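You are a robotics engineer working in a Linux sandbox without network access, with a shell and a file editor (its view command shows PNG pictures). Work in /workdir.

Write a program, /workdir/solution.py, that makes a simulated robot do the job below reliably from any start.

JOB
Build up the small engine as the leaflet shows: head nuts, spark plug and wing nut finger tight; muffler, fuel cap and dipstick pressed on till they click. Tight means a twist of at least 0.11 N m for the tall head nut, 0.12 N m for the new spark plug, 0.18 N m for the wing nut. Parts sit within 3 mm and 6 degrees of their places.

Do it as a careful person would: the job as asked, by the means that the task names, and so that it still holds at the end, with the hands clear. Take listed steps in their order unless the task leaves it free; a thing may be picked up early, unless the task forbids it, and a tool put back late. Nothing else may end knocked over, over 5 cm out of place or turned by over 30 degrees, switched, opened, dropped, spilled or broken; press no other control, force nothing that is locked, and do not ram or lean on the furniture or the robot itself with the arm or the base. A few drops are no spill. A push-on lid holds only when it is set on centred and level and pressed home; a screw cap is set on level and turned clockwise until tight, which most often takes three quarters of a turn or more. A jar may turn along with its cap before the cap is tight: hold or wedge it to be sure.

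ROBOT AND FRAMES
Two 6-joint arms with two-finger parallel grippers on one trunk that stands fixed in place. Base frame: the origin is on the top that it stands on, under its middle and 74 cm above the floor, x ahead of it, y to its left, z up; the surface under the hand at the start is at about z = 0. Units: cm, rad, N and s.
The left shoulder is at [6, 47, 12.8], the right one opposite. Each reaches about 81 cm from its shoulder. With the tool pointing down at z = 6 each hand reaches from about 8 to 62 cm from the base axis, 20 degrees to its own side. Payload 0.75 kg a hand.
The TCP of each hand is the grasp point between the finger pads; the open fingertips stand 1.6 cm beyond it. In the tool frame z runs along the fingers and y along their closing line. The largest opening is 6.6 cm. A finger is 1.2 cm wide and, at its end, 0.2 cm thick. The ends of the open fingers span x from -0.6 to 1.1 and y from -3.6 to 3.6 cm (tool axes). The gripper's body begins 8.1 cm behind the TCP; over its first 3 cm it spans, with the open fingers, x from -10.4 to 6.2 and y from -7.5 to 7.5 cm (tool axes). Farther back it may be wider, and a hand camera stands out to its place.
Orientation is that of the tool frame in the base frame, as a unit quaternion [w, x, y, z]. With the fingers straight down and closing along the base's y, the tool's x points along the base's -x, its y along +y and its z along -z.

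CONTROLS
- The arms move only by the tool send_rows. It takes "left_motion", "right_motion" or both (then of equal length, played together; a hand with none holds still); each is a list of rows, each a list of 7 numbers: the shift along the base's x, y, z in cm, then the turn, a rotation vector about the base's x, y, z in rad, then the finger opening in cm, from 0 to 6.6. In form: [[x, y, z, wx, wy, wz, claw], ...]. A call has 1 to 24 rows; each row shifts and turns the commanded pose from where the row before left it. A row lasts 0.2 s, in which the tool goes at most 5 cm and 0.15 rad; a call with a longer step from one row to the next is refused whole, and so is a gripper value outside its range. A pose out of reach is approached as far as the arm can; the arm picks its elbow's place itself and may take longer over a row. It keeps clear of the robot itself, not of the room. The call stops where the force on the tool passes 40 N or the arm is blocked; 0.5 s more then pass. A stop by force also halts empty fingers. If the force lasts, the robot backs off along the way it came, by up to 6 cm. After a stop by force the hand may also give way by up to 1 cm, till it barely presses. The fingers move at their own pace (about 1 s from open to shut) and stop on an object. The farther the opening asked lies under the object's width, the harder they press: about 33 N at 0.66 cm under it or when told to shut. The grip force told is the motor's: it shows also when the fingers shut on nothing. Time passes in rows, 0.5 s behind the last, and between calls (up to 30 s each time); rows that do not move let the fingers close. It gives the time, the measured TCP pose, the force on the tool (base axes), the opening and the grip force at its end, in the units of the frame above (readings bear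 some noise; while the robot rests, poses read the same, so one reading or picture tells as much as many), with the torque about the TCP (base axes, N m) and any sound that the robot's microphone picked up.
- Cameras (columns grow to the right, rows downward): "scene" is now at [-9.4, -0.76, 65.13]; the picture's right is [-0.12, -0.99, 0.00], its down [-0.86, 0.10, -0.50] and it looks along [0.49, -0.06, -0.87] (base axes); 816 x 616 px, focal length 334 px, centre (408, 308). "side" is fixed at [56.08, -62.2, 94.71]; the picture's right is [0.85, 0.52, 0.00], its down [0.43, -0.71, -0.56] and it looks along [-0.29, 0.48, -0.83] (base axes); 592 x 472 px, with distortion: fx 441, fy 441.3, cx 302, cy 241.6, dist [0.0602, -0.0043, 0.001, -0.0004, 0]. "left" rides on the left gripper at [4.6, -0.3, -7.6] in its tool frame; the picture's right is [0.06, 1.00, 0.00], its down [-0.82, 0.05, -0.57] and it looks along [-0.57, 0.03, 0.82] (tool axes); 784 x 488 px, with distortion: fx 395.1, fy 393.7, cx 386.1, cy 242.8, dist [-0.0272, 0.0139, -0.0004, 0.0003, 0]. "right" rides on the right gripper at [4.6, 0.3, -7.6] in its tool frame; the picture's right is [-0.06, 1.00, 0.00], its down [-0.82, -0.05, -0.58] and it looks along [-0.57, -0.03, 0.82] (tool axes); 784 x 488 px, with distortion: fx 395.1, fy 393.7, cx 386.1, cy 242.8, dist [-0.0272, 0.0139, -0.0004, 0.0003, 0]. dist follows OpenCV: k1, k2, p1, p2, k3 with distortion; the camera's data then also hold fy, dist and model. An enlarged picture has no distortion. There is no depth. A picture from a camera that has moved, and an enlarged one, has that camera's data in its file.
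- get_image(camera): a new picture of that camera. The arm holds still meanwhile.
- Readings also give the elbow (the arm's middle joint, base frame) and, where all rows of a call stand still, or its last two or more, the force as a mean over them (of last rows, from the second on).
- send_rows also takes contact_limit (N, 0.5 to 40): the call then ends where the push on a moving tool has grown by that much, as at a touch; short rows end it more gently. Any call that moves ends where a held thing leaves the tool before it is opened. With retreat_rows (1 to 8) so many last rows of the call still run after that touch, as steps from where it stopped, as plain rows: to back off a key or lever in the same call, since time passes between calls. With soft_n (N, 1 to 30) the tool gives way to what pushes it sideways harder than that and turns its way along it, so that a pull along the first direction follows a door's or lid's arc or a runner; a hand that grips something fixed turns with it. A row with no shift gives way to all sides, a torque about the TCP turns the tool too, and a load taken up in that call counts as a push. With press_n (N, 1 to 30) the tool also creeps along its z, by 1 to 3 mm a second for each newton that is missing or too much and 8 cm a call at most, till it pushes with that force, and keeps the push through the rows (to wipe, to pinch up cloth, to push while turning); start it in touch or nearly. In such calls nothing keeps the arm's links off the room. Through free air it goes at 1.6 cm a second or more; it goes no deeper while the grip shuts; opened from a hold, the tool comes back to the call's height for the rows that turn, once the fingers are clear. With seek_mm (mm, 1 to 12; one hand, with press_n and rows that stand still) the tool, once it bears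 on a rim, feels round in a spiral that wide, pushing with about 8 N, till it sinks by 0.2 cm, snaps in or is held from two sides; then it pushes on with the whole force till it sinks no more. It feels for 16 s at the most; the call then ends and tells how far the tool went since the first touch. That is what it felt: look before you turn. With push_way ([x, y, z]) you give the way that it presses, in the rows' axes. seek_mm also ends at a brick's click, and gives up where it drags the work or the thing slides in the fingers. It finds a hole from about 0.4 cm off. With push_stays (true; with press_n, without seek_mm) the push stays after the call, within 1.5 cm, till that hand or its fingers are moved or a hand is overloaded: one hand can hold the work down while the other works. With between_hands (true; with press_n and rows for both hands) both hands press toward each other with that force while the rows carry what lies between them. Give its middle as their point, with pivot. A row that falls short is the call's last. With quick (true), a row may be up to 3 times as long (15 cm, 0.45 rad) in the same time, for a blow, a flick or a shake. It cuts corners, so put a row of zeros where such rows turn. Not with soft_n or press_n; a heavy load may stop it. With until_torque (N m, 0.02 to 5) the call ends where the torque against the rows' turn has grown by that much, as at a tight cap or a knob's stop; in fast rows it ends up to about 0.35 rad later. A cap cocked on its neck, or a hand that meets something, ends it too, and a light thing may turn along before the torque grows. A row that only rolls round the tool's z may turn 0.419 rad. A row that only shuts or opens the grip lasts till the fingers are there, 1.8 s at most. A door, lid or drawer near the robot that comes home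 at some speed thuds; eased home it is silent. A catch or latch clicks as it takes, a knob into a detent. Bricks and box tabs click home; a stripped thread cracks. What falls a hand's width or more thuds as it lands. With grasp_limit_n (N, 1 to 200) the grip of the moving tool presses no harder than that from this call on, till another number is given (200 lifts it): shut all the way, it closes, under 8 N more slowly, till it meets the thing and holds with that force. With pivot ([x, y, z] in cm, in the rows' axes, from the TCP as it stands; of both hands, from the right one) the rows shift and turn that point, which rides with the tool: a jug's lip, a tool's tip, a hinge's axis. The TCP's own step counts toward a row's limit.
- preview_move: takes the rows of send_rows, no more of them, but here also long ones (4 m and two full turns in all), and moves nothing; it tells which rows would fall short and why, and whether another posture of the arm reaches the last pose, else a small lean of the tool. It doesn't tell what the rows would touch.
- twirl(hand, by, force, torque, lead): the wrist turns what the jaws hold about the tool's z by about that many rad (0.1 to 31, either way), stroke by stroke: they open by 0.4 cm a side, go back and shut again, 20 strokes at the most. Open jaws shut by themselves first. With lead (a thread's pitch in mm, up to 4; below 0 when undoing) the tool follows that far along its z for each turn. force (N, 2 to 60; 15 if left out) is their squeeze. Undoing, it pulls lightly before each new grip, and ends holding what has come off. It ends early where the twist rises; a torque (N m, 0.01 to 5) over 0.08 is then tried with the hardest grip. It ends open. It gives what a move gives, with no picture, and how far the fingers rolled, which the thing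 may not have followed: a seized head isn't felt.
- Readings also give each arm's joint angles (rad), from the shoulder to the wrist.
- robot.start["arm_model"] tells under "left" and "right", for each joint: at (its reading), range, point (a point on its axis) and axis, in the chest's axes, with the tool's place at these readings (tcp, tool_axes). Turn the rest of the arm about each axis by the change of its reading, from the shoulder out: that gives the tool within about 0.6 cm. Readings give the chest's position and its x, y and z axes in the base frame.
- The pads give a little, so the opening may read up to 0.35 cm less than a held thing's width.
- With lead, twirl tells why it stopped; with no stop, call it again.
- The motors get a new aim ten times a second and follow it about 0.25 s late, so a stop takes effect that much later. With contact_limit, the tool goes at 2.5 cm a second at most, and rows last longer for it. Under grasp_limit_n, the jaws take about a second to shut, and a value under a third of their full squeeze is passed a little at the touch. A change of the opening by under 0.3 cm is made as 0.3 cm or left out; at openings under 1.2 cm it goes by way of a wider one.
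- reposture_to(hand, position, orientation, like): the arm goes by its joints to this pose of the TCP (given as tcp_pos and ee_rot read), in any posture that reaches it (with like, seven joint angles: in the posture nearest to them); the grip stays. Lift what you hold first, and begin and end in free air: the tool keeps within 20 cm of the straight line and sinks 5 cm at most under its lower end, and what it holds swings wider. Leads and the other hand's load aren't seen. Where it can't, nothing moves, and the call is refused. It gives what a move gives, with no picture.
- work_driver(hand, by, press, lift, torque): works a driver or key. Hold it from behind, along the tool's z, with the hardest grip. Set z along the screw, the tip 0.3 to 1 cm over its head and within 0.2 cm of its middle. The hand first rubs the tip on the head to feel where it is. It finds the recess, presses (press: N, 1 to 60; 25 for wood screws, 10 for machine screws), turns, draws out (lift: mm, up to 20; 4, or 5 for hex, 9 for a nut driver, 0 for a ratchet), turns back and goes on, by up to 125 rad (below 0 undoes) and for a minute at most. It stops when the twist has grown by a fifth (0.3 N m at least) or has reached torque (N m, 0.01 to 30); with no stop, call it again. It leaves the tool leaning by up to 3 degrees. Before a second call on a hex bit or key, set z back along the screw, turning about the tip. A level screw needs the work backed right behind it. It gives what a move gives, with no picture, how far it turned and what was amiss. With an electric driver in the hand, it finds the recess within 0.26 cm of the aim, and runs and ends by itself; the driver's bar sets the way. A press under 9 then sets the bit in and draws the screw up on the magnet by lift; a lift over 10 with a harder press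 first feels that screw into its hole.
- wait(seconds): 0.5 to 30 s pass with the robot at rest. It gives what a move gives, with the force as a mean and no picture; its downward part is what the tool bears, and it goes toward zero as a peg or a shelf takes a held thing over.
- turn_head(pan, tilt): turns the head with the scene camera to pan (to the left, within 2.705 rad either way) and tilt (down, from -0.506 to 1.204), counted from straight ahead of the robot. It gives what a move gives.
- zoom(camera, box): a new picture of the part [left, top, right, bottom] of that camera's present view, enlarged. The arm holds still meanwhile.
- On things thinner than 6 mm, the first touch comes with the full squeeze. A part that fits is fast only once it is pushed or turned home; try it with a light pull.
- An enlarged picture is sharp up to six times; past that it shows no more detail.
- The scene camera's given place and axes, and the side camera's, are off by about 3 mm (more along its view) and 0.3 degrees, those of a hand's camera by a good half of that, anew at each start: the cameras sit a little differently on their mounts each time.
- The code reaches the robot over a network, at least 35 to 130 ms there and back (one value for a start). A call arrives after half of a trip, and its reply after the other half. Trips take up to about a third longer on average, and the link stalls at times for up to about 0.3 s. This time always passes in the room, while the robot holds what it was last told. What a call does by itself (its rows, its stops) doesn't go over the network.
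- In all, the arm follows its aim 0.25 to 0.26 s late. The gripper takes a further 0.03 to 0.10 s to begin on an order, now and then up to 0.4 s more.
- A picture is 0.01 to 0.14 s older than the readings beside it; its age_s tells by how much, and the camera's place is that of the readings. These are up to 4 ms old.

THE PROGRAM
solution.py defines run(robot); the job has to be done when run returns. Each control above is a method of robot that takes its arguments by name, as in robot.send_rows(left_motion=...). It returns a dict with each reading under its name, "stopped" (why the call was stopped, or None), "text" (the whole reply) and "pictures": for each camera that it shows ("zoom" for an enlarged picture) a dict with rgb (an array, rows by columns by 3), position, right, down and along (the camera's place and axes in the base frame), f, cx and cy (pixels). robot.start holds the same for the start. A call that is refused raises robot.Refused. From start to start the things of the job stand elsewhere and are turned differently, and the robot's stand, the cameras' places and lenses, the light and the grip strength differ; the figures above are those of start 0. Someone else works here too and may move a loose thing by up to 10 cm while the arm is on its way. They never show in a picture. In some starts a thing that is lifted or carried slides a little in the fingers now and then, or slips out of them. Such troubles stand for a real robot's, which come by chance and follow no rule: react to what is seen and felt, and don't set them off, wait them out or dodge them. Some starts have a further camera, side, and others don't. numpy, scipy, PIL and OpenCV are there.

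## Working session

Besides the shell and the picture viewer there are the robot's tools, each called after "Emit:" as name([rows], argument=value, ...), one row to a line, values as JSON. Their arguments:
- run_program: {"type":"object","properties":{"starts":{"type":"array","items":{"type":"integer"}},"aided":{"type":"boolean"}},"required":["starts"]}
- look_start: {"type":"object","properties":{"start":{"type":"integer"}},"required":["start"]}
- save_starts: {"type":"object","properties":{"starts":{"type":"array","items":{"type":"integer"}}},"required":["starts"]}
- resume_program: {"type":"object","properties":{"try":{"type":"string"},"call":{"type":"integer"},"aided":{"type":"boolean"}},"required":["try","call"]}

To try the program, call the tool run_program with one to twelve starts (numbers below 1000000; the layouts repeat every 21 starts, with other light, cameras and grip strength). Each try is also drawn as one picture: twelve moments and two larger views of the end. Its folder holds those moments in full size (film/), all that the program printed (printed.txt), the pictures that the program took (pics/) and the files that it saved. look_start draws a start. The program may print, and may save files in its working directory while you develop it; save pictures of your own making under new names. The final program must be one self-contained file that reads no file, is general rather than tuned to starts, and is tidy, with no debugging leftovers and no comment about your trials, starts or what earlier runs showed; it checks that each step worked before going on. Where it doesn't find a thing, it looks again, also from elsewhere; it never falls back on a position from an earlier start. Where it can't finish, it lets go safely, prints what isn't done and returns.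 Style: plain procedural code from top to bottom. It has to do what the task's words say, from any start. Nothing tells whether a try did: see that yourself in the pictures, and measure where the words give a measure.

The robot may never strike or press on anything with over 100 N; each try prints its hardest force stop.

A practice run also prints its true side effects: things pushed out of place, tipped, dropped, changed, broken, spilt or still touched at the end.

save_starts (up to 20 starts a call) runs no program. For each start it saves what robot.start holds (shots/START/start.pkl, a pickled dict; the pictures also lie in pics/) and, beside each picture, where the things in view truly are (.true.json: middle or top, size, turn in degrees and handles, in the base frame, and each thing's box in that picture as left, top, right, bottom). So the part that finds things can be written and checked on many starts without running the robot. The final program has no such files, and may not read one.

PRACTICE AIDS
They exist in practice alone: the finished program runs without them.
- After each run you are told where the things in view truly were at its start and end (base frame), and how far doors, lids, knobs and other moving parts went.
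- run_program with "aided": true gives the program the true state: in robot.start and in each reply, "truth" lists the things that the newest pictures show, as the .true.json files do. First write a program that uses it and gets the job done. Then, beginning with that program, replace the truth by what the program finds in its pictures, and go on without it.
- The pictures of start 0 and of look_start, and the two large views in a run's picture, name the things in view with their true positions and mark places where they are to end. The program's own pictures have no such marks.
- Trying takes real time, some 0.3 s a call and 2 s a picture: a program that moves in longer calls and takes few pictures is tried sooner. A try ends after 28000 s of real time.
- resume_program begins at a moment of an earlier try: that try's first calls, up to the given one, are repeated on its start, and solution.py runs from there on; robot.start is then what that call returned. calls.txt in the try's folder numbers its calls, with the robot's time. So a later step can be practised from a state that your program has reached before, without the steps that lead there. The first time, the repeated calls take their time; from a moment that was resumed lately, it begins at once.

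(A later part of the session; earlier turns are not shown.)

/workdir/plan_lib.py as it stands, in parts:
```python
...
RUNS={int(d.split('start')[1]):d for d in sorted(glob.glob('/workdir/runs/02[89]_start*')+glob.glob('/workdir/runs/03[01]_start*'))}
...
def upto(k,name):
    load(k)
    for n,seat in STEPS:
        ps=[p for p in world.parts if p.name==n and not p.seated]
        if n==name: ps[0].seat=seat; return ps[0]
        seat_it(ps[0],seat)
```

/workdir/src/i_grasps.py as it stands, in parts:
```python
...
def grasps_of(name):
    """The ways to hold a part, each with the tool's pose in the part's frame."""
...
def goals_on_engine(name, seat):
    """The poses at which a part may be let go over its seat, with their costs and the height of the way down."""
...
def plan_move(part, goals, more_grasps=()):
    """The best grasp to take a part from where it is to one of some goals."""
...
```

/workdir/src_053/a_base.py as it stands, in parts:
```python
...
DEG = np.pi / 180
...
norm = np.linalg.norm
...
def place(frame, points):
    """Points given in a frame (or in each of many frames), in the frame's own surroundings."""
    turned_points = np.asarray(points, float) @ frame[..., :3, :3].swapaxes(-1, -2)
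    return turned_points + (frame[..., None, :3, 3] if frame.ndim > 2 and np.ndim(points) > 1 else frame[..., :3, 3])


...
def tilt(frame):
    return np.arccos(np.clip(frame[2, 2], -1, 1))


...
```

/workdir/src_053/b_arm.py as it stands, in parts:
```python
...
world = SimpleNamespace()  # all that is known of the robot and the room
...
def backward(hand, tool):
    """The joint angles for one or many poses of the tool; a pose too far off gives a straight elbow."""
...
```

View /workdir/v/a.png

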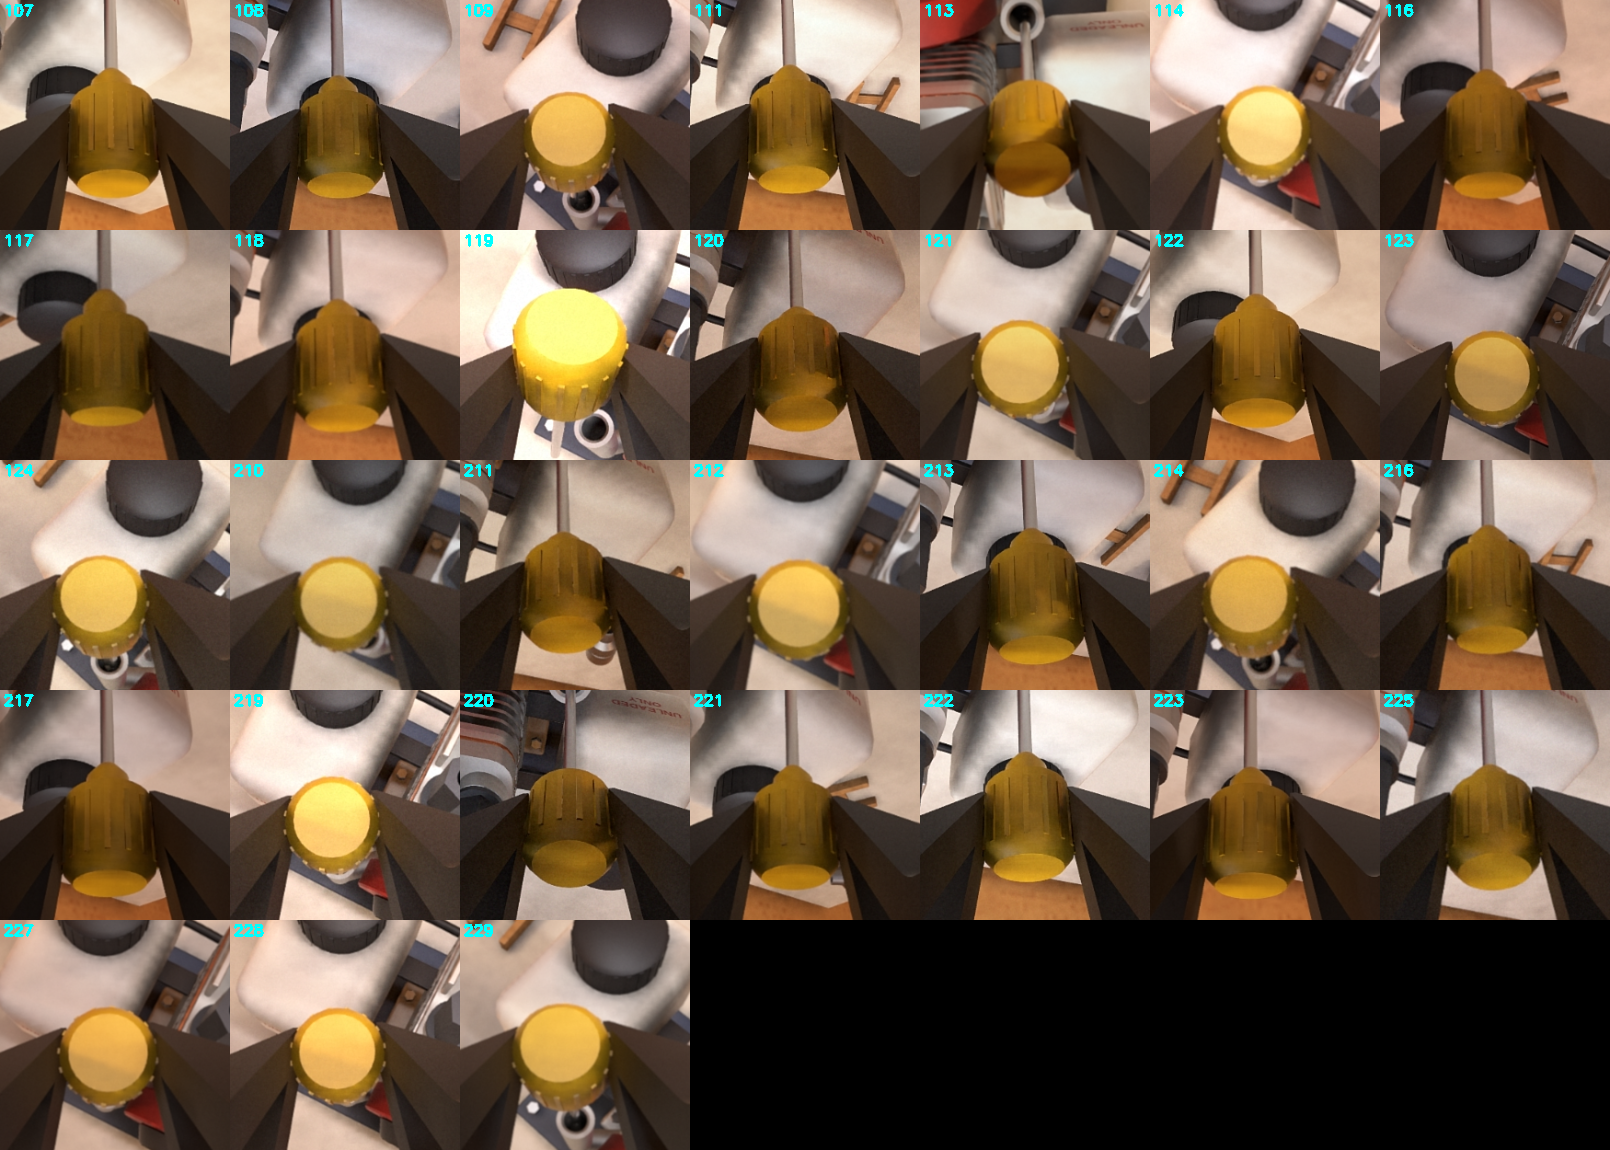

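```bash
cd /workdir && cat src/i_grasps.py; sed -n 125,192p src/f_things.py; cat plan_lib.py; ls t_*.py; grep -n -A25 "^def steps_from" harness.py
```

```text
# ---------------------------------------------------------------- choosing grasps

SPINS = pose(rotation=spins(2, np.arange(24) * 15 * DEG))
LEANS = np.arange(-180, 180, 7.5) * DEG
TOO_TIGHT = 1.5


def gripping(hold, lean=0.0, flip=0):
    """The tool's pose in the part's frame for a grip, leaning from the part's axis."""
    square = turn(np.cross((0, 1, 0), hold.closing) * 90 * DEG)
    return backed(pose(hold.at, square @ about_z(np.pi * flip) @ about_y(np.pi - lean)), hold.depth)


@lru_cache(None)
def grasps_of(name):
    """The ways to hold a part, each with the tool's pose in the part's frame."""
    grasps, edges = [], shape_of(name).creases[:, :3]
    edges = edges[distance_to(shape_of(name), edges) < shape_of(name).step]
    for hold in KINDS[name].grips:
        hulls = [hull_planes(piece, 0) for piece in hand_pieces(hold.width)]
        endwise = hold.closing is UP
        leans = LEANS[::12] if endwise and KINDS[name].folds != 2 else LEANS
        for lean, flip in product(leans, range(1 + (endwise or hold.at[:2].any()))):
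            tool = gripping(hold, lean, flip)
            points = place(inverse(tool), edges)
            if all((points @ planes[:, :3].T + planes[:, 3]).max(1).min() > -0.13 for planes in hulls):
                grasps.append(SimpleNamespace(**vars(hold), tool=tool))
    return grasps


def alike(name, frame, any_spin=False):
    """The poses of a part that come to the same thing."""
    folds = KINDS[name].folds
    return frame @ SPINS[::24 if folds == 1 else 12 if folds == 2 and not any_spin else 1]


def posture_cost(joints):
    """Grows where the arm is stretched, folded, twisted or near a limit."""
    q = np.moveaxis(joints, -1, 0)
    cost = 8 * (0.8 - q[2]).clip(0) ** 2 + 4 * (q[2] - 2.6).clip(0) ** 2 + 3 * (0.7 - q[4]).clip(0) ** 2 + \
        0.12 * q[3] ** 2 + 0.03 * q[5] ** 2 + 10 * (np.abs(q[5]) - 2.7).clip(0) ** 2
    return np.where(in_range(joints), cost, np.inf)


def visit_costs(hand, tools):
    """The cost of the postures for each series of poses (series, poses, 4, 4), and those postures."""
    joints = backward(hand, tools)
    smooth = np.abs(np.diff(joints, axis=1)).max((1, 2), initial=0) < 1.0
    from_base = norm(place(tools, [(0, 3.2, -4), (0, -3.2, -4)]) - SHOULDER[hand] * [1, 1, 0], axis=-1).min(-1)
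    return np.where(smooth, (posture_cost(joints) + 0.8 * (16.5 - from_base).clip(0)).max(1), np.inf), joints


def room_cost(hand, costs, joints, openings, obstacles):
    """What the tight places add to some costs; from TOO_TIGHT on, the hand would touch something."""
    added, possible = np.full(len(costs), np.inf), np.isfinite(costs)
    if possible.any():
        rooms = [arm_room(hand, joints[possible].reshape(-1, 6), opening, obstacles) for opening in openings]
        room = np.reshape(rooms, (len(openings), possible.sum(), -1)).min((0, 2))
        added[possible] = 0.3 / (room.clip(0) + 0.15) - 10 * room.clip(max=0)
    return added


def with_room(hand, options, openings, obstacles):
    added = room_cost(hand, options.costs, options.joints, openings, obstacles)
    return np.where(added < TOO_TIGHT, options.costs + added, np.inf)


def open_width(grasp):
    return min(grasp.width + (0.4 if grasp.sink else 0.9), 6.6)


def goals_on_engine(name, seat):
    """The poses at which a part may be let go over its seat, with their costs and the height of the way down."""
    kind = KINDS[name]
    frames = [alike(name, shifted(world.engine @ seat, UP * height), True) for height in kind.let_go]
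    heights = np.repeat(kind.let_go, len(frames[0]))
    return SimpleNamespace(frames=np.vstack(frames), costs=np.abs(heights - heights[0]), rises=kind.entry + 1.5 - heights,
                           heights=heights, dearest=DEAR)


def lift_of(part):
    """How far a part has to go straight up to come free."""
    foot = part.frame[:3, 3]
    if part.seated:
        return 1.5 + max(part.seat[2, 3] + KINDS[part.name].entry - foot[2], 0)
    if 'rack' in world.furniture and distance_to(bulk_of('rack'), place(inverse(world.furniture['rack']), foot + UP * 0.5)) < 0:
        return 1.2 + RACK_TOP - foot[2]
    return 1.1 if part.frame[2, 3] < STAND_TOP - 0.4 or tilt(part.frame) > 0.5 else 1.5


def pick_frames(part):
    """The frames of a part that a grasp may be applied to; of a roundish one that lies, the first is rolled level."""
    x, y, z = part.frame[2, :3]
    level = wrapped(np.arctan2(-x, y), np.pi) * (abs(z) < 0.8 and KINDS[part.name].folds != 2)
    return alike(part.name, part.frame @ pose(rotation=about_z(level)))


def pick_options(part, hand, hold, tools):
    """Rates some poses of the tool for a pick; each is first raised as far as the table asks."""
    index = np.nonzero((tools[:, 2, 2] < -0.4) & (np.abs(tools[:, 2, 1]) < 0.45))[0]
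    rises = (-over_table(tools[index], open_width(hold))).clip(0)
    tools = shifted(tools[index], rises[:, None] * UP)
    costs, joints = visit_costs(hand, np.stack([backed(tools, 5.5), backed(tools, 2), tools, shifted(tools, UP * lift_of(part))], 1))
    costs += hold.cost + 1.5 * (tools[:, 2, 2] + 1) + 6 * tools[:, 2, 1] ** 2
    costs += np.where(hold.depth - rises * tools[:, 2, 2] < TIP - 0.08, 1.5 * rises, np.inf)
    for tried in world.tried:
        unlike = norm(tools[:, :3, 2] - tried[:3, 2], axis=1) + norm(np.cross(tools[:, :3, 1], tried[:3, 1]), axis=1)
        costs += 0.8 * (unlike < 0.3) * (norm(tools[:, :3, 3] - tried[:3, 3], axis=1) < 3)
    return SimpleNamespace(tools=tools, costs=costs, joints=joints, index=index)


def put_options(goals, hand, grip, opening):
    tools = goals.frames @ grip
    index = np.nonzero((tools[:, 2, 2] < 0.15) & (np.abs(tools[:, 2, 1]) < 0.5))[0]
    tools, rises = tools[index], goals.rises[index, None] * UP
    costs, joints = visit_costs(hand, np.stack([shifted(tools, rises), shifted(tools, rises / 2), tools, backed(tools, 2.5)], 1))
    costs += goals.costs[index] + 1.5 * (tools[:, 2, 2] + 1) + np.where(over_table(tools, opening) > -0.3, 0, np.inf)
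    return SimpleNamespace(tools=tools, costs=costs, joints=joints, index=index)


def odd_grasps(part):
    """Grasps a little askew that get at a part in a tight place, found by a random search."""
    random, obstacles, frames, grasps = np.random.default_rng(len(world.tried)), things([part]), pick_frames(part), []
    for hand, hold in product(HANDS, KINDS[part.name].grips):
        square = np.array([grasp.tool for grasp in grasps_of(part.name) if grasp.at is hold.at])
        spin, choice = np.mgrid[:len(frames), :len(square)].reshape(2, -1)
        askew, best = np.zeros((len(spin), 3)), []
        for scatter in (0.8, 0.5, 0.3, 0.15):
            askew = (askew + random.normal(0, scatter, askew.shape)).clip(-1, 1)
            bent = pose(UP * hold.depth, Rotation.from_rotvec(askew * [0.2, 0.1, 0.4]).as_matrix())
            tools = square[choice] @ backed(bent, hold.depth)
            picks = pick_options(part, hand, hold, frames[spin] @ tools)
            costs = picks.costs + room_cost(hand, picks.costs, picks.joints, [open_width(hold)], obstacles)
            order = np.argsort(costs + 0.4 * askew[picks.index, 2] ** 2)[:min(12, np.isfinite(costs).sum())]
            best = picks.index[order].repeat(10)
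            if not len(best):
                break
            spin, choice, askew = spin[best], choice[best], askew[best]
        grasps += [SimpleNamespace(**{**vars(hold), 'cost': hold.cost + 0.8 * bend ** 2}, tool=tools[k])
                   for k, bend in zip(best[:30:10], askew[:30:10, 2])]
    return grasps


def plan_move(part, goals, more_grasps=()):
    """The best grasp to take a part from where it is to one of some goals."""
    obstacles, frames, options = things([part]), pick_frames(part), []
    for hand, grasp in product(HANDS, [*grasps_of(part.name), *more_grasps]):
        picks = pick_options(part, hand, grasp, frames @ grasp.tool)
        if np.isfinite(picks.costs).any() and grasp.cost < goals.dearest:
            puts = put_options(goals, hand, grasp.tool, open_width(grasp))
            options.append((picks.costs.min() + puts.costs.min(initial=np.inf), hand, grasp, picks, puts))
    best = SimpleNamespace(cost=np.inf)
    for bound, hand, grasp, picks, puts in sorted(options, key=lambda option: option[0]):
        if bound + 0.3 >= best.cost:
            break
        pick_costs = with_room(hand, picks, [open_width(grasp)], obstacles)
        if pick_costs.min() + puts.costs.min() < best.cost:
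            put_costs = with_room(hand, puts, [grasp.width, min(grasp.width + KINDS[part.name].spread, 6.6)], obstacles)
            while (pick_costs.min() + put_costs.min() < best.cost
                   and not clears_base(hand, picks.joints[pick_costs.argmin()], open_width(grasp))):
                pick_costs[pick_costs.argmin()] = np.inf
            if pick_costs.min() + put_costs.min() < best.cost:
                best = SimpleNamespace(cost=pick_costs.min() + put_costs.min(), hand=hand, grasp=grasp,
                                       pick=picks.tools[pick_costs.argmin()], put=puts.tools[put_costs.argmin()],
                                       goal=puts.index[put_costs.argmin()])
    return best


def resting_pose(name, spot, yaw, lean, spin):
    """A part on the table with its middle over a spot, its top leaning by so many degrees towards yaw."""
    shape, rotation = shape_of(name), about_z(yaw) @ about_y(lean * DEG) @ about_z((90 + spin) * DEG)
    low = (shape.creases[:, :3] @ rotation[2]).min()
    return pose((*(spot - (rotation @ shape.middle)[:2]), -low), rotation)


def free_spots(part):
    """For each arm a roomy spot in easy reach, and one between the arms."""
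    spots = np.mgrid[10:46:1.5, -48:48.1:1.5].reshape(2, -1).T
    around = np.vstack([polygon(radius, 12) for radius in (0.1, 2.5, 5)])
    balls = np.dstack([spots[:, None] + around, np.ones((len(spots), len(around)))])
    obstacles = things([part])
    room = np.minimum(room_around(balls, 0.0, obstacles), room_around(balls + UP * 8, 0.0, obstacles))
    reach = np.array([norm(spots - SHOULDER[hand][:2], axis=1) for hand in HANDS])
    merits = [room.clip(max=3) - 0.01 * (reach[k] - 38) ** 2 - 0.03 * norm(spots - part.frame[:2, 3], axis=1) for k in (0, 1)]
    return [spots[merit.argmax()] for merit in merits + [room.clip(max=3) - 0.01 * (reach.max(0) - 38) ** 2]]


def turning_poses(name, spot):
    """Goals for a flat part that lies upside down, with their costs: tipped so that it falls on its foot, or else just moved."""
    tipped = [(shifted(resting_pose(name, spot, yaw * DEG, 52, spin), UP * height), 0.3 * height)
              for yaw, spin, height in product(range(0, 360, 30), (-90, 90), (0.5, 2.0, 3.5))]
    return tipped + [(frame, 6) for frame in alike(name, shifted(resting_pose(name, spot, 0, *UPSIDE_DOWN), UP * 0.1))]


def goals_on_table(part, goals):
    """Poses on the table from which the part could well be taken to its goals."""
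    frames, costs, kind = [], [], KINDS[part.name]
    for spot, (lean, spin) in product(free_spots(part), kind.rests):
        yaw = heading(SHOULDER[HANDS[int(spot[1] < 0)]][:2] - spot)
        for swing in [0] if lean == 0 and kind.folds != 1 else [0, -50, 50] if lean else range(0, 360, 60):
            frame = resting_pose(part.name, spot, yaw + swing * DEG, lean, spin)
            if room_around(outer_points(part.name, frame[None]), 0.0, things([part]))[0] > 1:
                stand_in = SimpleNamespace(**{**vars(part), 'frame': frame})
                real, part.frame = part.frame, None
                cost = plan_move(stand_in, goals).cost
                part.frame = real
                options = [(option, 0) for option in alike(part.name, shifted(frame, UP * 0.1), lean == 0)]
                if kind.rests == [UPRIGHT] and tilt(real) > 2:
                    options = turning_poses(part.name, spot)
                frames += [option for option, _ in options]
                costs += [cost + extra for _, extra in options]
    return SimpleNamespace(frames=np.reshape(frames, (-1, 4, 4)), costs=np.array(costs), rises=np.full(len(costs), 3.0),
                           dearest=np.inf)
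    stop: how high it stays until it is screwed down along its thread, or pressed home on its top.
    """
    return SimpleNamespace(seats=[pose(seat) for seat in seats], entry=entry, let_go=let_go, grips=grips, rests=rests,
                           poses=[*rests, *perches], folds=folds, spread=spread, squeeze=squeeze, stop=stop, thread=thread, top=top)


def grip(at, width, depth, cost=0.0, closing=(0, 1, 0), sink=0.0):
    """A place on a part (or a height on its axis) that is held so far beyond the TCP.

    Dear grips only serve to shift the part. In a narrow gap, the fingers sink further once they are nearly shut.
    """
    return SimpleNamespace(at=np.array(at if np.ndim(at) else UP * at, float), width=width, depth=depth, cost=cost,
                           closing=closing, sink=sink)


def thread(pitch, twist, hold, shut=0.0, play=0.0):
    """A thread's pitch, the twist (N m) to which it is tightened, and the grip for turning.

    Fingers that push against wings only shut so far, and have some play before they meet them.
    """
    return SimpleNamespace(pitch=pitch, twist=twist, hold=hold, shut=shut, play=play)


DEAR, CROSSWISE = 1.0, (1, 0, 0)
UPRIGHT, LYING, UPSIDE_DOWN = (0, 0), (90, 0), (180, 0)


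def valve_kind(name, lean, radius):
    grips = [grip(3.7, 0.58, 1.25), grip(4.8, 0.58, 1.25, 0.8), grip(1.8, 0.58, 1.25, DEAR), grip(6.85, 2 * radius, 1.2, DEAR)]
    return kind([(*SEATS[name][:2], DECK - 7)], 6.0, [4.9, 3.9], grips, [(lean, 0)], [UPSIDE_DOWN], spread=2 * radius, top=7.0)


KINDS = {  # in the leaflet's order
    'intake valve': valve_kind('intake valve', 82.3, 1.2),
    'exhaust valve': valve_kind('exhaust valve', 84.0, 1.0),
    'dowel sleeve': kind([(*stud, DECK - 0.7) for stud in STUDS[:2]], 3.93, [0.4, 0.9, 1.6],
                         [grip(0.85, 1.2, 1.25), grip(0.7, 1.4, 1.25, DEAR, UP)], [UPRIGHT, LYING]),
    'gasket': kind([(0, 0, DECK)], 3.23, [0.55, 0.9],
                   [grip((0, -4.25, 0.1), 1.9, 1.2), grip((0, 4.42, 0.1), 1.55, 1.2, 0.9),
                    *(grip((x, -0.2, 0.1), 3.0, 1.2, 0, CROSSWISE) for x in (-3.2, 3.2))],
                   [UPRIGHT], folds=1, spread=0.6, squeeze=15),
    'head': kind([(0, 0, HEAD_FOOT)], 3.03, [0.0], [grip((0, -0.08, 2.75), 4.94, 1.35, sink=0.45)], [UPRIGHT], folds=1, spread=0.1),
    'head nut': kind([(*stud, HEAD_FOOT + BOSS) for stud in STUDS], 1.03, [0.45],
                     [grip(1.9, 1.73, 1.15), grip(1.4, 2.8, 1.15, DEAR, UP)], [UPRIGHT, (97, 0)], [UPSIDE_DOWN],
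                     folds=6, stop=0.75, thread=thread(0.125, 0.2, grip(1.9, 1.73, 0.85))),
    'spark plug': kind([(*PLUG_HOLE, HEAD_FOOT + PLUG_BOSS - 1.25)], 1.25, [0.3],
                       [grip(2.1, 2.3, 1.05), grip(4.0, 1.22, 1.2, DEAR)], [(97, 0)], [UPRIGHT], folds=6,
                       stop=0.51, thread=thread(0.125, 0.22, grip(2.05, 2.42, 1.0))),
    'pan': kind([(*CARBURETTOR, 15.0)], 5.2, [0.0], [grip(0.8, 5.8, 1.1)], [UPRIGHT], [UPSIDE_DOWN]),
    'element': kind([(*CARBURETTOR, 15.3)], 4.9, [0.0], [grip(3.2, 5.1, 1.0)], [UPRIGHT], [LYING], squeeze=15),
    'lid': kind([(*CARBURETTOR, 18.0)], 1.3, [0.0], [grip(0.65, 5.8, 1.2)], [UPRIGHT], [UPSIDE_DOWN]),
    'wing nut': kind([(*CARBURETTOR, 19.2)], 1.0, [0.45],
                     [grip(1.25, 3.54, 1.15, 0, CROSSWISE), grip((0, 0.45, 0.46), 0.92, 1.25, DEAR, UP),
                      grip((1.27, 0, 1.55), 0.9, 1.15, DEAR + 0.5, CROSSWISE)], [UPRIGHT, (90, 20), (90, -20), (117, 0)],
                     [LYING, UPSIDE_DOWN], folds=2, stop=0.6, thread=thread(0.1, 0.28, grip(1.25, 3.6, 0.85), 1.65, 0.6)),
    'strainer': kind([(*NECK, 12.7)], 3.0, [0.5, 1.0], [grip(3.1, 3.4, 1.2), grip(0.8, 2.66, 1.1, DEAR)],
                     [UPRIGHT, (82, 0)], [UPSIDE_DOWN], squeeze=15),
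    'fuel cap': kind([(*NECK, 14.5)], 1.2, [0.4], [grip(1.1, 4.7, 1.0)], [UPRIGHT], [UPSIDE_DOWN], stop=0.4, top=2.0),
    'dipstick': kind([(*OIL_TUBE, 5.8)], 7.7, [0.5],
                     [grip(8.8, 2.3, 0.9), grip(7.2, 1.16, 1.2, DEAR), grip(4.0, 0.38, 1.3, DEAR + 0.5)],
                     [(83, 0)], stop=0.25, top=10.0),
    'muffler': kind([(*SPIGOT, 12.8)], 1.7, [0.5], [grip(3.7, 4.18, 0.8), grip(5.7, 4.18, 0.8, 0.1)],
                    [UPRIGHT, LYING], [UPSIDE_DOWN], stop=0.25, top=7.5),
}

TINTS = {  # how much brighter and redder than the table (logarithms)
    'intake valve': (-0.4, 0.05), 'exhaust valve': (-1.0, 0.36), 'dowel sleeve': (-0.52, 0.27), 'gasket': (-1.0, 0.95),
    'head': (-0.47, 0), 'head nut': (-1.0, 0), 'spark plug': (-0.2, 0), 'pan': (-1.05, 0), 'element': (-0.7, 0.65),
from dev import *
RUNS={int(d.split('start')[1]):d for d in sorted(glob.glob('/workdir/runs/02[89]_start*')+glob.glob('/workdir/runs/03[01]_start*'))}
import dev
def cb(hand,joints,op):
    tool=forward(hand,joints); b=place(tool,hand_balls(3.0)[:,:3]); r=norm(b[...,:2]-SHOULDER[hand][:2],axis=-1)-hand_balls(3.0)[:,3]
    return norm(place(tool,[(0,3.2,-4),(0,-3.2,-4)])-SHOULDER[hand]*[1,1,0],axis=-1).min()>15.5
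dev.clears_base=cb
def load(k):
    f=sorted(glob.glob(RUNS[k]+'/ck_*.pkl'),key=lambda f:int(f.split('_')[-1][:-4]))[0]
    vars(world).update(pickle.load(open(f,'rb')))
    if 'wing nut' in missing():
        n,F=[t for t in truth_parts(k) if t[0]=='wing nut'][0]
        d=[middle_of(p.name,p.frame)-middle_of(a,G) for p in world.parts for a,G in truth_parts(k) if a==p.name and norm(middle_of(p.name,p.frame)-middle_of(a,G))<2 and norm(middle_of(a,G)-middle_of(n,F))<25]
        world.parts.append(new_part(n,shifted(F,np.median(d,0)*[1,1,0])))
STEPS=[(name,seat) for name,kind in KINDS.items() for seat in kind.seats]
def seat_it(part,seat): part.seat,part.seated,part.frame=seat,True,world.engine@seat
def why(part,more=()):
    obs=things([part])
    for hand in HANDS:
        bests=[]; n=0
        for g in [*grasps_of(part.name),*more]:
            P=pick_options(part,hand,g,pick_frames(part)@g.tool); ok=np.isfinite(P.costs); n+=ok.sum()
            if ok.any():
                r=arm_room(hand,P.joints[ok].reshape(-1,6),open_width(g),obs).reshape(ok.sum(),-1); i=r.min(1).argmax()
                bests.append((r[i].min(),g,P.joints[ok][i,r[i].argmin()],r[i].argmin(),P.costs[ok][i],P.joints[ok][i]))
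        for r,g,q,st,c,Q in sorted(bests,key=lambda b:-b[0])[:3]:
            e,w,T=arm_links(hand,q); B=hand_balls(open_width(g)); rows=[]
            for o in [None]+obs:
                rr=room_around(place(T,B[:,:3])[:,None],B[:,3:],[o] if o else []); i=rr.argmin()
                if o is None: base=rr[i]
                fr=room_around((w+(e-w)*np.linspace(0,.6,6)[:,None])[None],3.5,[o] if o else [])[0]
                if rr[i]<.3 and (o is None or rr[i]<base): rows.append((o[0] if o else 'post',round(rr[i],2),B[i,:3].round(1).tolist()))
                if fr<.3: rows.append((o[0] if o else 'post','forearm',round(fr,2)))
            print('     ',hand,n,'reachable; room',round(r,2),'cost',round(c,2),'stage',st,'tilt',round(180-tilt(T)/DEG),'grip',g.at,'base',cb(hand,Q,3),q,*rows)
def upto(k,name):
    load(k)
    for n,seat in STEPS:
        ps=[p for p in world.parts if p.name==n and not p.seated]
        if n==name: ps[0].seat=seat; return ps[0]
        seat_it(ps[0],seat)
t_18.py
t_at.py
t_b.py
t_blob.py
t_blob2.py
t_blob3.py
t_c.py
t_cal.py
t_cal2.py
t_creep.py
t_creep2.py
t_d.py
t_dip.py
t_edge.py
t_eng.py
t_eng2.py
t_fallplan.py
t_first.py
t_flip.py
t_flipplan.py
t_g.py
t_gasket.py
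t_hard.py
t_held.py
t_hung.py
t_id.py
t_leaf.py
t_look.py
t_loss.py
t_model.py
t_newest.py
t_newest2.py
t_nut.py
t_odd.py
t_or.py
t_plan.py
t_plug.py
t_post.py
t_prev.py
t_prev2.py
t_prof.py
t_push.py
t_roll.py
t_roll2.py
t_sag.py
t_see.py
t_self.py
t_slip.py
t_st.py
t_st2.py
t_stuck.py
t_survey.py
t_survey_.py
t_thor.py
t_tr.py
t_twist.py
t_v.py
t_valve.py
t_w2.py
t_w3.py
t_why.py
t_wing.py
t_z.py
149:def steps_from(n,until=19):
150-    steps=[(name,seat) for name,kind in KINDS.items() for seat in kind.seats]
151-    for p in world.parts:
152-        if p.seat is not None: p.seat=[q for m,q in steps if m==p.name and np.allclose(q[:2,3],p.seat[:2,3])][0]
153-    for k in range(n,until):
154-        world.count=k
155-        if not persist(fit_on,*steps[k]): print('gave up at',steps[k][0]); break
156-    persist(clear_hands)
157-def start_number(): return int(os.getcwd().split('start')[-1].split('_')[0])
158-def guarded(f):
159-    t=time.time()
160-    try: f()
161-    except Exception as e: say(traceback.format_exc()); print(repr(e))
162-    say('real',round(time.time()-t),'cpu',round(time.process_time())); pickle.dump(world.robot.log,open('log.pkl','wb'))
163-
164-def sheet(files,out='/workdir/v/a.png',cols=5,px=300):
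165-    montage([cv2.resize(i,(px,px*i.shape[0]//i.shape[1]),interpolation=cv2.INTER_AREA) for i in map(cv2.imread,files)],cols,out)
166-def check(part,hand):
167-    m=middle_of(part.name,part.frame)
168-    for cam in (hand,'scene'):
169-        v=look(cam) if cam==hand else look('scene',m,6); hide_behind([v],[part]); snap('set '+part.name,v,[(shape_of(part.name),part.frame)],m,shape_of(part.name).size+1.5)
170-        keep('set '+part.name,views=[v],name=part.name,frame=part.frame)
171-    truth_of(part,m)
172-def truth_of(part,m=None):
173-    m=middle_of(part.name,part.frame) if m is None else m
174-    say('  truth',[(np.round(t['centre']-m,2),t['centre'][2],t['yaw'],t['tilt']) for t in world.robot.last_truth if NAMES.get(t['name'])==part.name and norm(m-t['centre'])<6])
```

```bash
cd /workdir && cat > t_dipplan.py <<'E'
from plan_lib import *
import sys
from multiprocessing import Pool
G=list(grasps_of('dipstick'))
def one(k):
    try: part=upto(k,'dipstick')
    except Exception as e: return f'{k} {e!r}'
    goals=goals_on_engine('dipstick',part.seat); s=f'{k} {part.frame[:3,3]}'
    off=lambda g: norm(place(g.tool,world.arms["left"].mount[:3,3])[:2])
    for lim in (0,3.7,5):
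        dev.grasps_of=lambda name: [g for g in G if off(g)>=lim]
        p=plan_move(part,goals)
        s+=f' | {p.cost:.2f}'+(f' {p.hand[0]} off {off(p.grasp):.1f} lean {180-tilt(p.put)/DEG:.0f} q {backward(p.hand,p.put)[2]:.2f}' if np.isfinite(p.cost) else '')
    return s
with Pool(6) as P: print('\n'.join(P.map(one,sorted(RUNS))))
E
time python3 t_dipplan.py
```

```text
0 [ 43.63 -37.27   0.28] | 1.29 r off 1.6 lean 38 q 1.12 | 1.41 r off 8.9 lean 38 q 1.12 | 1.41 r off 8.9 lean 38 q 1.12
1 [ 46.41 -38.67   0.31] | 0.80 r off 7.5 lean 22 q 1.17 | 0.80 r off 7.5 lean 22 q 1.17 | 0.80 r off 7.5 lean 22 q 1.17
2 [ 45.5  -26.28   0.29] | 1.33 r off 1.5 lean 38 q 1.12 | 1.38 r off 8.9 lean 38 q 1.12 | 1.38 r off 8.9 lean 38 q 1.12
3 [ 46.43 -36.33   0.26] | 1.31 r off 1.5 lean 38 q 1.16 | 1.32 r off 8.3 lean 30 q 1.01 | 1.32 r off 8.3 lean 30 q 1.01
4 [ 47.2  -29.27   0.31] | 1.71 r off 2.8 lean 45 q 1.12 | 1.73 r off 9.3 lean 45 q 1.12 | 1.73 r off 9.3 lean 45 q 1.12
5 [ 36.1  -42.36   0.35] | 0.50 r off 5.7 lean 8 q 1.13 | 0.50 r off 5.7 lean 8 q 1.13 | 0.50 r off 5.7 lean 8 q 1.13
6 [ 40.98 -34.14   0.35] | 1.21 r off 8.3 lean 30 q 1.04 | 1.21 r off 8.3 lean 30 q 1.04 | 1.21 r off 8.3 lean 30 q 1.04
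7 [ 36.73 -30.46   0.25] | 1.27 r off 1.5 lean 38 q 1.11 | 1.40 r off 8.9 lean 38 q 1.11 | 1.40 r off 8.9 lean 38 q 1.11
8 [ 44.34 -47.02   0.28] | 0.51 r off 5.7 lean 8 q 1.13 | 0.51 r off 5.7 lean 8 q 1.13 | 0.51 r off 5.7 lean 8 q 1.13
9 [ 44.68 -28.1    0.33] | 1.32 r off 1.5 lean 38 q 1.14 | 1.39 r off 8.9 lean 38 q 1.14 | 1.39 r off 8.9 lean 38 q 1.14
10 [ 44.2  -41.27   0.27] | 0.58 r off 6.7 lean 15 q 1.23 | 0.58 r off 6.7 lean 15 q 1.23 | 0.58 r off 6.7 lean 15 q 1.23
11 [ 44.78 -33.72   0.3 ] | 1.31 r off 1.5 lean 38 q 1.14 | 1.40 r off 8.9 lean 38 q 1.14 | 1.40 r off 8.9 lean 38 q 1.14
12 [ 41.41 -32.69   0.36] | 1.31 r off 1.6 lean 38 q 1.15 | 1.37 r off 8.2 lean 30 q 1.01 | 1.37 r off 8.2 lean 30 q 1.01
13 [ 45.54 -26.18   0.3 ] | 1.27 r off 8.3 lean 30 q 1.02 | 1.27 r off 8.3 lean 30 q 1.02 | 1.27 r off 8.3 lean 30 q 1.02
14 [ 45.6  -30.62   0.22] | 1.32 r off 1.5 lean 38 q 1.13 | 1.39 r off 8.9 lean 38 q 1.13 | 1.39 r off 8.9 lean 38 q 1.13
15 [ 44.92 -37.08   0.33] | 0.80 r off 7.5 lean 22 q 1.17 | 0.80 r off 7.5 lean 22 q 1.17 | 0.80 r off 7.5 lean 22 q 1.17
16 [ 46.49 -31.95   0.28] | 1.32 r off 1.6 lean 38 q 1.13 | 1.40 r off 8.8 lean 38 q 1.13 | 1.40 r off 8.8 lean 38 q 1.13
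17 [ 44.88 -33.92   0.32] | 1.31 r off 1.6 lean 38 q 1.11 | 1.40 r off 8.8 lean 38 q 1.11 | 1.40 r off 8.8 lean 38 q 1.11
18 [ 43.95 -35.49   0.3 ] | 1.32 r off 1.5 lean 38 q 1.10 | 1.39 r off 8.9 lean 38 q 1.10 | 1.39 r off 8.9 lean 38 q 1.10
19 [ 39.02 -27.58   0.3 ] | 1.67 r off 2.8 lean 45 q 1.16 | 1.72 r off 8.9 lean 38 q 1.00 | 1.72 r off 8.9 lean 38 q 1.00
real	0m8.657s
user	0m15.668s
sys	0m0.695s
```

```bash
cd /workdir && awk '{$1="";$2="";$3=""; print}' runs/054_start230/calls.txt | sort | uniq -c; cat runs/054_start230/printed.txt; cat src/h_motion.py
```

```text
    171    get_image
     39    preview_move
    311    reposture_to
    560    send_rows
      1    turn_head
    182    zoom
trouble: the arm was held up
the engine is built


# ---------------------------------------------------------------- keeping clear

JOINT_LOW = np.array([-2.9, -1.6, 0.42, -2.6, 0.22, -2.9])
JOINT_HIGH = np.array([2.9, 1.19, 3.02, 2.6, 2.14, 2.9])
END_STOPS = np.array([[-3.04, -1.8, 0.05, -3.04, 0.05, -3.04], [3.04, 1.215, 3.1, 3.04, 2.19, 3.04]])
REST_POSTURE = np.array([0, -0.75, 1.95, 0, 1.85, 0])
FAR = 5.0


def in_range(joints):
    return ((joints > JOINT_LOW) & (joints < JOINT_HIGH)).all(-1)


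def room_around(centres, radii, obstacles):
    """The least distance of each set of balls (sets, balls, 3) from the robot's posts and the obstacles."""
    x, y, z = np.moveaxis(centres, -1, 0)
    room, low, high = np.full(z.shape, FAR), centres.min((0, 1)), centres.max((0, 1))
    for (px, py), half, top in POSTS:
        if (low[:2] - half - FAR < (px, py)).all() and (high[:2] + half + FAR > (px, py)).all():
            dx, dy = np.abs(x - px), np.abs(y - py)
            room = np.minimum(room, np.maximum(np.max([dx, dy, (dx + dy) / np.sqrt(2)], 0) - half, z - top))
    for name, frame in obstacles:
        bulk = bulk_of(name)
        corners = box_corners(bulk, frame)
        first, last = corners.min(0), corners.max(0)
        if (first < high).all() and (last > low).all():
            near = (z < last[2]) & (x > first[0]) & (x < last[0]) & (y > first[1]) & (y < last[1])
            distance = distance_to(bulk, place(inverse(frame), centres[near]))
            room[near] = np.minimum(room[near], np.where(distance < bulk.margin - 1e-3, distance, FAR))
    return (room - radii).min(1)


def arm_room(hand, joints, opening, obstacles):
    """How far the hand and the forearm stay from the obstacles in each of some postures, and from the post as the robot reckons."""
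    elbow, wrist, tool = arm_links(hand, joints)
    balls, read = hand_balls(opening), shifted(forward(hand, joints - joint_errors(hand)), -stand_error(hand))
    forearm = wrist[:, None] + (elbow - wrist)[:, None] * np.linspace(0, 0.6, 6)[:, None]
    rooms = [room_around(place(tool, balls[:, :3]), balls[:, 3], obstacles), room_around(forearm, 3.5, obstacles) * 2]
    return np.min(rooms + [norm(place(read, balls[balls[:, 3] == 1, :3])[..., :2], axis=-1).min(1) - 3.6], 0)


def over_table(tools, opening):
    """The height of the hand's lowest point."""
    balls = hand_balls(opening)
    return (tools[..., 2, :3] @ balls[:, :3].T - balls[:, 3]).min(-1) + tools[..., 2, 3] + 0.05


def outer_points(name, frames):
    points = bulk_of(name).creases[:, :3]
    return place(frames, points[::1 + len(points) // 150])


def held_by(hand):
    return next((part for part in world.parts if part.hand == hand), None)


def path_room(hand, path):
    """How far the arm and its load stay from everything else in each of some postures; height over the table counts less."""
    part, tools = held_by(hand), forward(hand, path)
    opening, obstacles = world.arms[hand].opening if part is None else width_now(hand), things([part])
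    room, height = arm_room(hand, path, opening, obstacles), over_table(tools, opening)
    if part is not None:
        points = outer_points(part.name, tools @ part.in_hand)
        room, height = np.minimum(room, room_around(points, 0.0, obstacles)), np.minimum(height, points[..., 2].min(1))
    return np.min([room, height + 0.1, 0.3 * height + 0.6], 0)


# ---------------------------------------------------------------- moving

def dead_band(hand, joints):
    """The middle and half width of the band by which each joint trails its aim, from weight and friction."""
    elbow, wrist, tool = arm_links(hand, joints)
    outward = np.array([np.cos(joints[0]), np.sin(joints[0]), 0])
    elbow, wrist, tip = (np.array([elbow, wrist, tool[:3, 3]]) - SHOULDER[hand]) @ outward
    shoulder_load, elbow_load = 0.081 * elbow + 0.084 * wrist + 0.03 * tip, 0.084 * wrist + 0.03 * tip - 0.114 * elbow
    return (1e-3 * np.array([0, -2.7 * shoulder_load, -3.2 * elbow_load, 0, -0.5, 0]),
            1e-3 * np.array([4.5, max(2.0 * abs(shoulder_load), 4), 2.1 * abs(elbow_load), 3.3, 1.5, 3.5]))


def aim_for(hand, joints, ways=0):
    """The aim that brings the arm to some true angles. One beyond an end stop would make the robot swing to another posture."""
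    middle, half = dead_band(hand, joints)
    return np.clip(joints - joint_errors(hand) + middle + ways * half + world.arms[hand].bias, *END_STOPS)


def set_aim(hand, aim):
    """Sends the arm to an aim close by. Going by the joints leaves no doubt about where the aim is; rows serve otherwise."""
    arm, target = world.arms[hand], shifted(forward(hand, aim), -stand_error(hand))
    try:
        reply = ask('reposture_to', hand=hand, position=target[:3, 3].tolist(), like=world.reading[hand + '_joint angles'],
                    orientation=np.roll(Rotation.from_matrix(target[:3, :3]).as_quat(), 1).tolist())
    except world.robot.Refused:
        reply = ask('send_rows', **{hand + '_motion': [row for row, _ in rows_through(hand, [aim], arm.opening)]})
    arm.aim = aim
    return not reply['stopped']


def retake(hand):
    """Sets the aim, which is unknown after a stop, to where the arm stands."""
    arm = world.arms[hand]
    arm.aim, arm.bias = joints_now(hand) - joint_errors(hand), np.zeros(6)
    set_aim(hand, aim_for(hand, joints_now(hand)))


def rows_through(hand, aims, opening):
    """Rows that lead the aim through these joint angles, each with the aim at its end."""
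    rows, last = [], world.arms[hand].aim
    for aim in aims:
        step = difference(forward(hand, last), forward(hand, aim))
        count = int(max(norm(step[:3]) / 4.7, norm(step[3:]) / 0.143)) + 1
        ends = np.linspace(last, aim, count + 1)
        tools = forward(hand, ends)
        rows += [([*difference(a, b).tolist(), float(opening)], end) for a, b, end in zip(tools, tools[1:], ends[1:])]
        last = aim
    return rows


def aims_along(hand, path):
    """The aims for a path of true joint angles, leading every joint by its friction."""
    anchor, ways, aims = joints_now(hand), np.zeros(6), []
    for joints in path:
        moving = np.abs(joints - anchor) > 7e-4
        ways, anchor = np.where(moving, np.sign(joints - anchor), ways), np.where(moving, joints, anchor)
        aims.append(aim_for(hand, joints, ways))
    return aims


def note_lag(hand, joints):
    """Learns by how much the arm fell short of a posture in free air."""
    arm, lag = world.arms[hand], np.clip(joints - joints_now(hand), -0.02, 0.02)
    arm.bias = np.clip(arm.bias + lag * np.clip(np.abs(lag) * 100, 0.3, 0.9), -0.03, 0.03)


def send(hand, rows, **limits):
    """Plays rows, each given with the aim at its end; tells if it got through."""
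    for first in range(0, len(rows), 24):
        batch = rows[first:first + 24]
        reply = ask('send_rows', **{hand + '_motion': [row for row, _ in batch]}, **limits)
        world.arms[hand].aim = batch[-1][1]
        if reply['stopped'] or any('out of reach' in key for key in reply):
            retake(hand)
            return False
    return True


def play(hand, path, free=True):
    """Moves through true joint angles, a row each; tells if it got through."""
    done = send(hand, rows_through(hand, aims_along(hand, path), world.arms[hand].opening))
    if done and free:
        note_lag(hand, path[-1])
    return done


def sunk(hand, depth):
    return backward(hand, shifted(tool_now(hand), -UP * depth))


def set_fingers(hand, opening, **limits):
    """Sets the fingers. The aim first gives up its lead, or the arm would creep on meanwhile."""
    arm, rest = world.arms[hand], aim_for(hand, sunk(hand, 0.08))
    rows = rows_through(hand, [rest], arm.opening)
    arm.opening = float(np.clip(opening, 0, 6.6))
    send(hand, rows + [([0.0] * 6 + [arm.opening], rest)] * 2, **limits)


def line(start, end, count):
    step = difference(start, end)
    return np.array([pose(start[:3, 3] + share * step[:3], turn(share * step[3:]) @ start[:3, :3])
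                     for share in np.arange(1, count + 1) / count])


def glide(hand, target, pace=1.0, free=True):
    """Moves the tool along a straight line, by so many cm a row."""
    start = tool_now(hand)
    step = difference(start, target)
    path = backward(hand, line(start, target, int(max(norm(step[:3]), 15 * norm(step[3:])) / pace) + 1))
    if np.abs(np.diff(np.vstack([joints_now(hand), path]), axis=0)).max() > 0.6:
        raise Trouble('the wrist is at its limit')
    return play(hand, path, free)


def settle(hand, target, tolerance=0.05, point=(0, 0, 0)):
    """Corrects the pose till a point of the tool is within tolerance of its place, or just clear of what lies under it."""
    arm, bias = world.arms[hand], world.arms[hand].bias
    if np.abs(backward(hand, target) - joints_now(hand)).max() > 0.1 and not glide(hand, target):
        raise Trouble('the arm was held up')
    for _ in range(7):
        now = tool_now(hand)
        miss = place(now, point) - place(target, point)
        if miss[2] > 0 and world.reading[hand + '_ft_force'][2] > 13:
            target, arm.bias = shifted(target, UP * (miss[2] + 0.03)), bias
        elif norm(miss) < tolerance and norm(difference(now, target)[3:]) < 0.012:
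            break
        joints = backward(hand, target)
        if not set_aim(hand, aims_along(hand, [joints])[0]):
            retake(hand)
            raise Trouble('the arm was held up')
        note_lag(hand, joints)


def raised(hand, joints, height):
    """The posture with the hand that much higher. As far as the reach asks, the wrist is drawn in and the hand leans out."""
    _, wrist, tool = arm_links(hand, joints)
    offset = wrist + UP * height - SHOULDER[hand]
    widest = np.sqrt(max(max(57.0, norm(wrist - SHOULDER[hand])) ** 2 - offset[2] ** 2, 1))
    outward, excess = unit(offset * [1, 1, 0]), max(norm(offset[:2]) - widest, 0)
    leaning = turned(tool, np.cross(outward, UP) * min(excess / HAND, 0.15) * (tool[2, 2] < -0.9), wrist)
    return np.clip(backward(hand, shifted(leaning, UP * height - outward * excess)), JOINT_LOW, JOINT_HIGH)


def rows_along(hand, corners):
    """Postures, a row each, along a path with corners; slow near its ends and corners."""
    path = []
    for start, end in zip(corners, corners[1:]):
        tools = forward(hand, np.linspace(start, end, 7))
        steps = np.array([difference(a, b) for a, b in zip(tools, tools[1:])])
        count = int(6 * max(norm(steps[:, :3], axis=1).max() / 3.6, norm(steps[:, 3:], axis=1).max() / 0.115)) + 2
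        speeds = np.r_[0.5, np.ones(count - 2), 0.4]
        path += list(start + (np.cumsum(speeds) / speeds.sum())[:, None] * (end - start)) * bool(np.abs(end - start).max() > 1e-6)
    return np.array(path or corners[-1:])


def stops_near(hand, joints):
    """Postures by which the hand may leave a tight place."""
    tool = forward(hand, joints)
    inward = unit(SHOULDER[hand] - tool[:3, 3]) * [5, 5, 0]
    tools = [backed(tool, 4), shifted(tool, inward + UP * 5), *(shifted(tool, (*aside, 1)) for aside in polygon(3, 6))]
    close = backward(hand, np.array(tools)).clip(JOINT_LOW, JOINT_HIGH)
    lifted = [raised(hand, base, height) for base in (joints, *close[:2]) for height in (4, 9, 16, 26)]
    return [*close, *lifted] + [base + swing * np.eye(6)[0] for base in lifted[1::8] for swing in (-0.25, 0.25)]


def free_way(hand, start, goal):
    """The corners of the shortest way that keeps well clear of everything, else of one that is no tighter than its ends."""
    stops = np.array([start, goal, REST_POSTURE, *stops_near(hand, start), *stops_near(hand, goal)])
    places, end_rooms = forward(hand, stops)[:, :3, 3], path_room(hand, stops[:2])
    lengths = 2 + np.maximum(norm(places - places[:, None], axis=-1) / 3.6, norm(stops - stops[:, None], axis=-1) / 0.115)
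    free = {}
    while True:
        before, route = dijkstra(lengths, indices=1, return_predecessors=True)[1], [0]
        while route[-1] != 1:
            route.append(before[route[-1]])
        legs = {tuple(sorted(leg)) for leg in zip(route, route[1:])}
        if legs <= set(free):
            break
        for a, b in legs - set(free):
            path = np.linspace(stops[a], stops[b], int(2 * lengths[a, b]))
            room, from_ends = path_room(hand, path), norm(forward(hand, path)[:, None, :3, 3] - places[:2], axis=-1)
            wanted = np.minimum(end_rooms - 0.2 + 0.2 * from_ends, 1.8).min(1)
            tight = (room < np.minimum(wanted - 0.3, 0.5)).any()
            free[a, b] = (room > np.minimum(end_rooms - 0.6 + 0.2 * (from_ends - 6).clip(0), 0.1).min(1)).all()
            lengths[a, b] = lengths[b, a] = lengths[a, b] + 20 * (wanted - room).clip(0).max() + 200 * tight + 2000 * (not free[a, b])
    if not all(free[leg] for leg in legs):
        raise Trouble('there is no free way')
    return stops[route]


def travel(hand, goal, opening=None):
    """Goes to a posture by a free way, and sets the fingers as soon as there is room for that."""
    arm, before = world.arms[hand], world.arms[hand].opening
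    after = arm.opening = opening or before
    path = rows_along(hand, free_way(hand, joints_now(hand), goal))
    cramped = np.argmax(path_room(hand, path[:10]) > 0.4) if abs(after - before) > 0.3 else 0
    for leg, width in ((path[:cramped], before), (path[cramped:], after)):
        arm.opening = width
        if len(leg) and not play(hand, leg):
            raise Trouble('the arm was held up')


def park(hand, watching=False):
    """Takes an arm out of the way, with its camera on the engine if it is to watch."""
    posture = REST_POSTURE + watching * np.array([heading(world.engine[:3, 3] - SHOULDER[hand]), 0, 0, 0, -0.5, 0])
    if np.abs(joints_now(hand) - posture).max() > 0.1:
        travel(hand, posture, 6.6)


def clears_base(hand, path, opening):
    """Whether the robot lets the hand come as near to the arm's own base as in these postures, with a little to spare."""
    tools = forward(hand, path)
    inward = (SHOULDER[hand] - tools[:, :3, 3]) * [1, 1, 0]
    if norm(inward, axis=1).min() > 30:
        return True
    closer = [aim_for(hand, joints) for joints in backward(hand, shifted(tools, 0.5 * unit(inward)))]
    tools = forward(hand, np.vstack([np.linspace(world.arms[hand].aim, raised(hand, closer[0], 20), 6), closer]))
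    rows = [[*difference(a, b).tolist(), min(opening + 0.5, 6.6)] for a, b in zip(tools, tools[1:])]
    return 'fall short' not in ask('preview_move', **{hand + '_motion': rows})['text']
```

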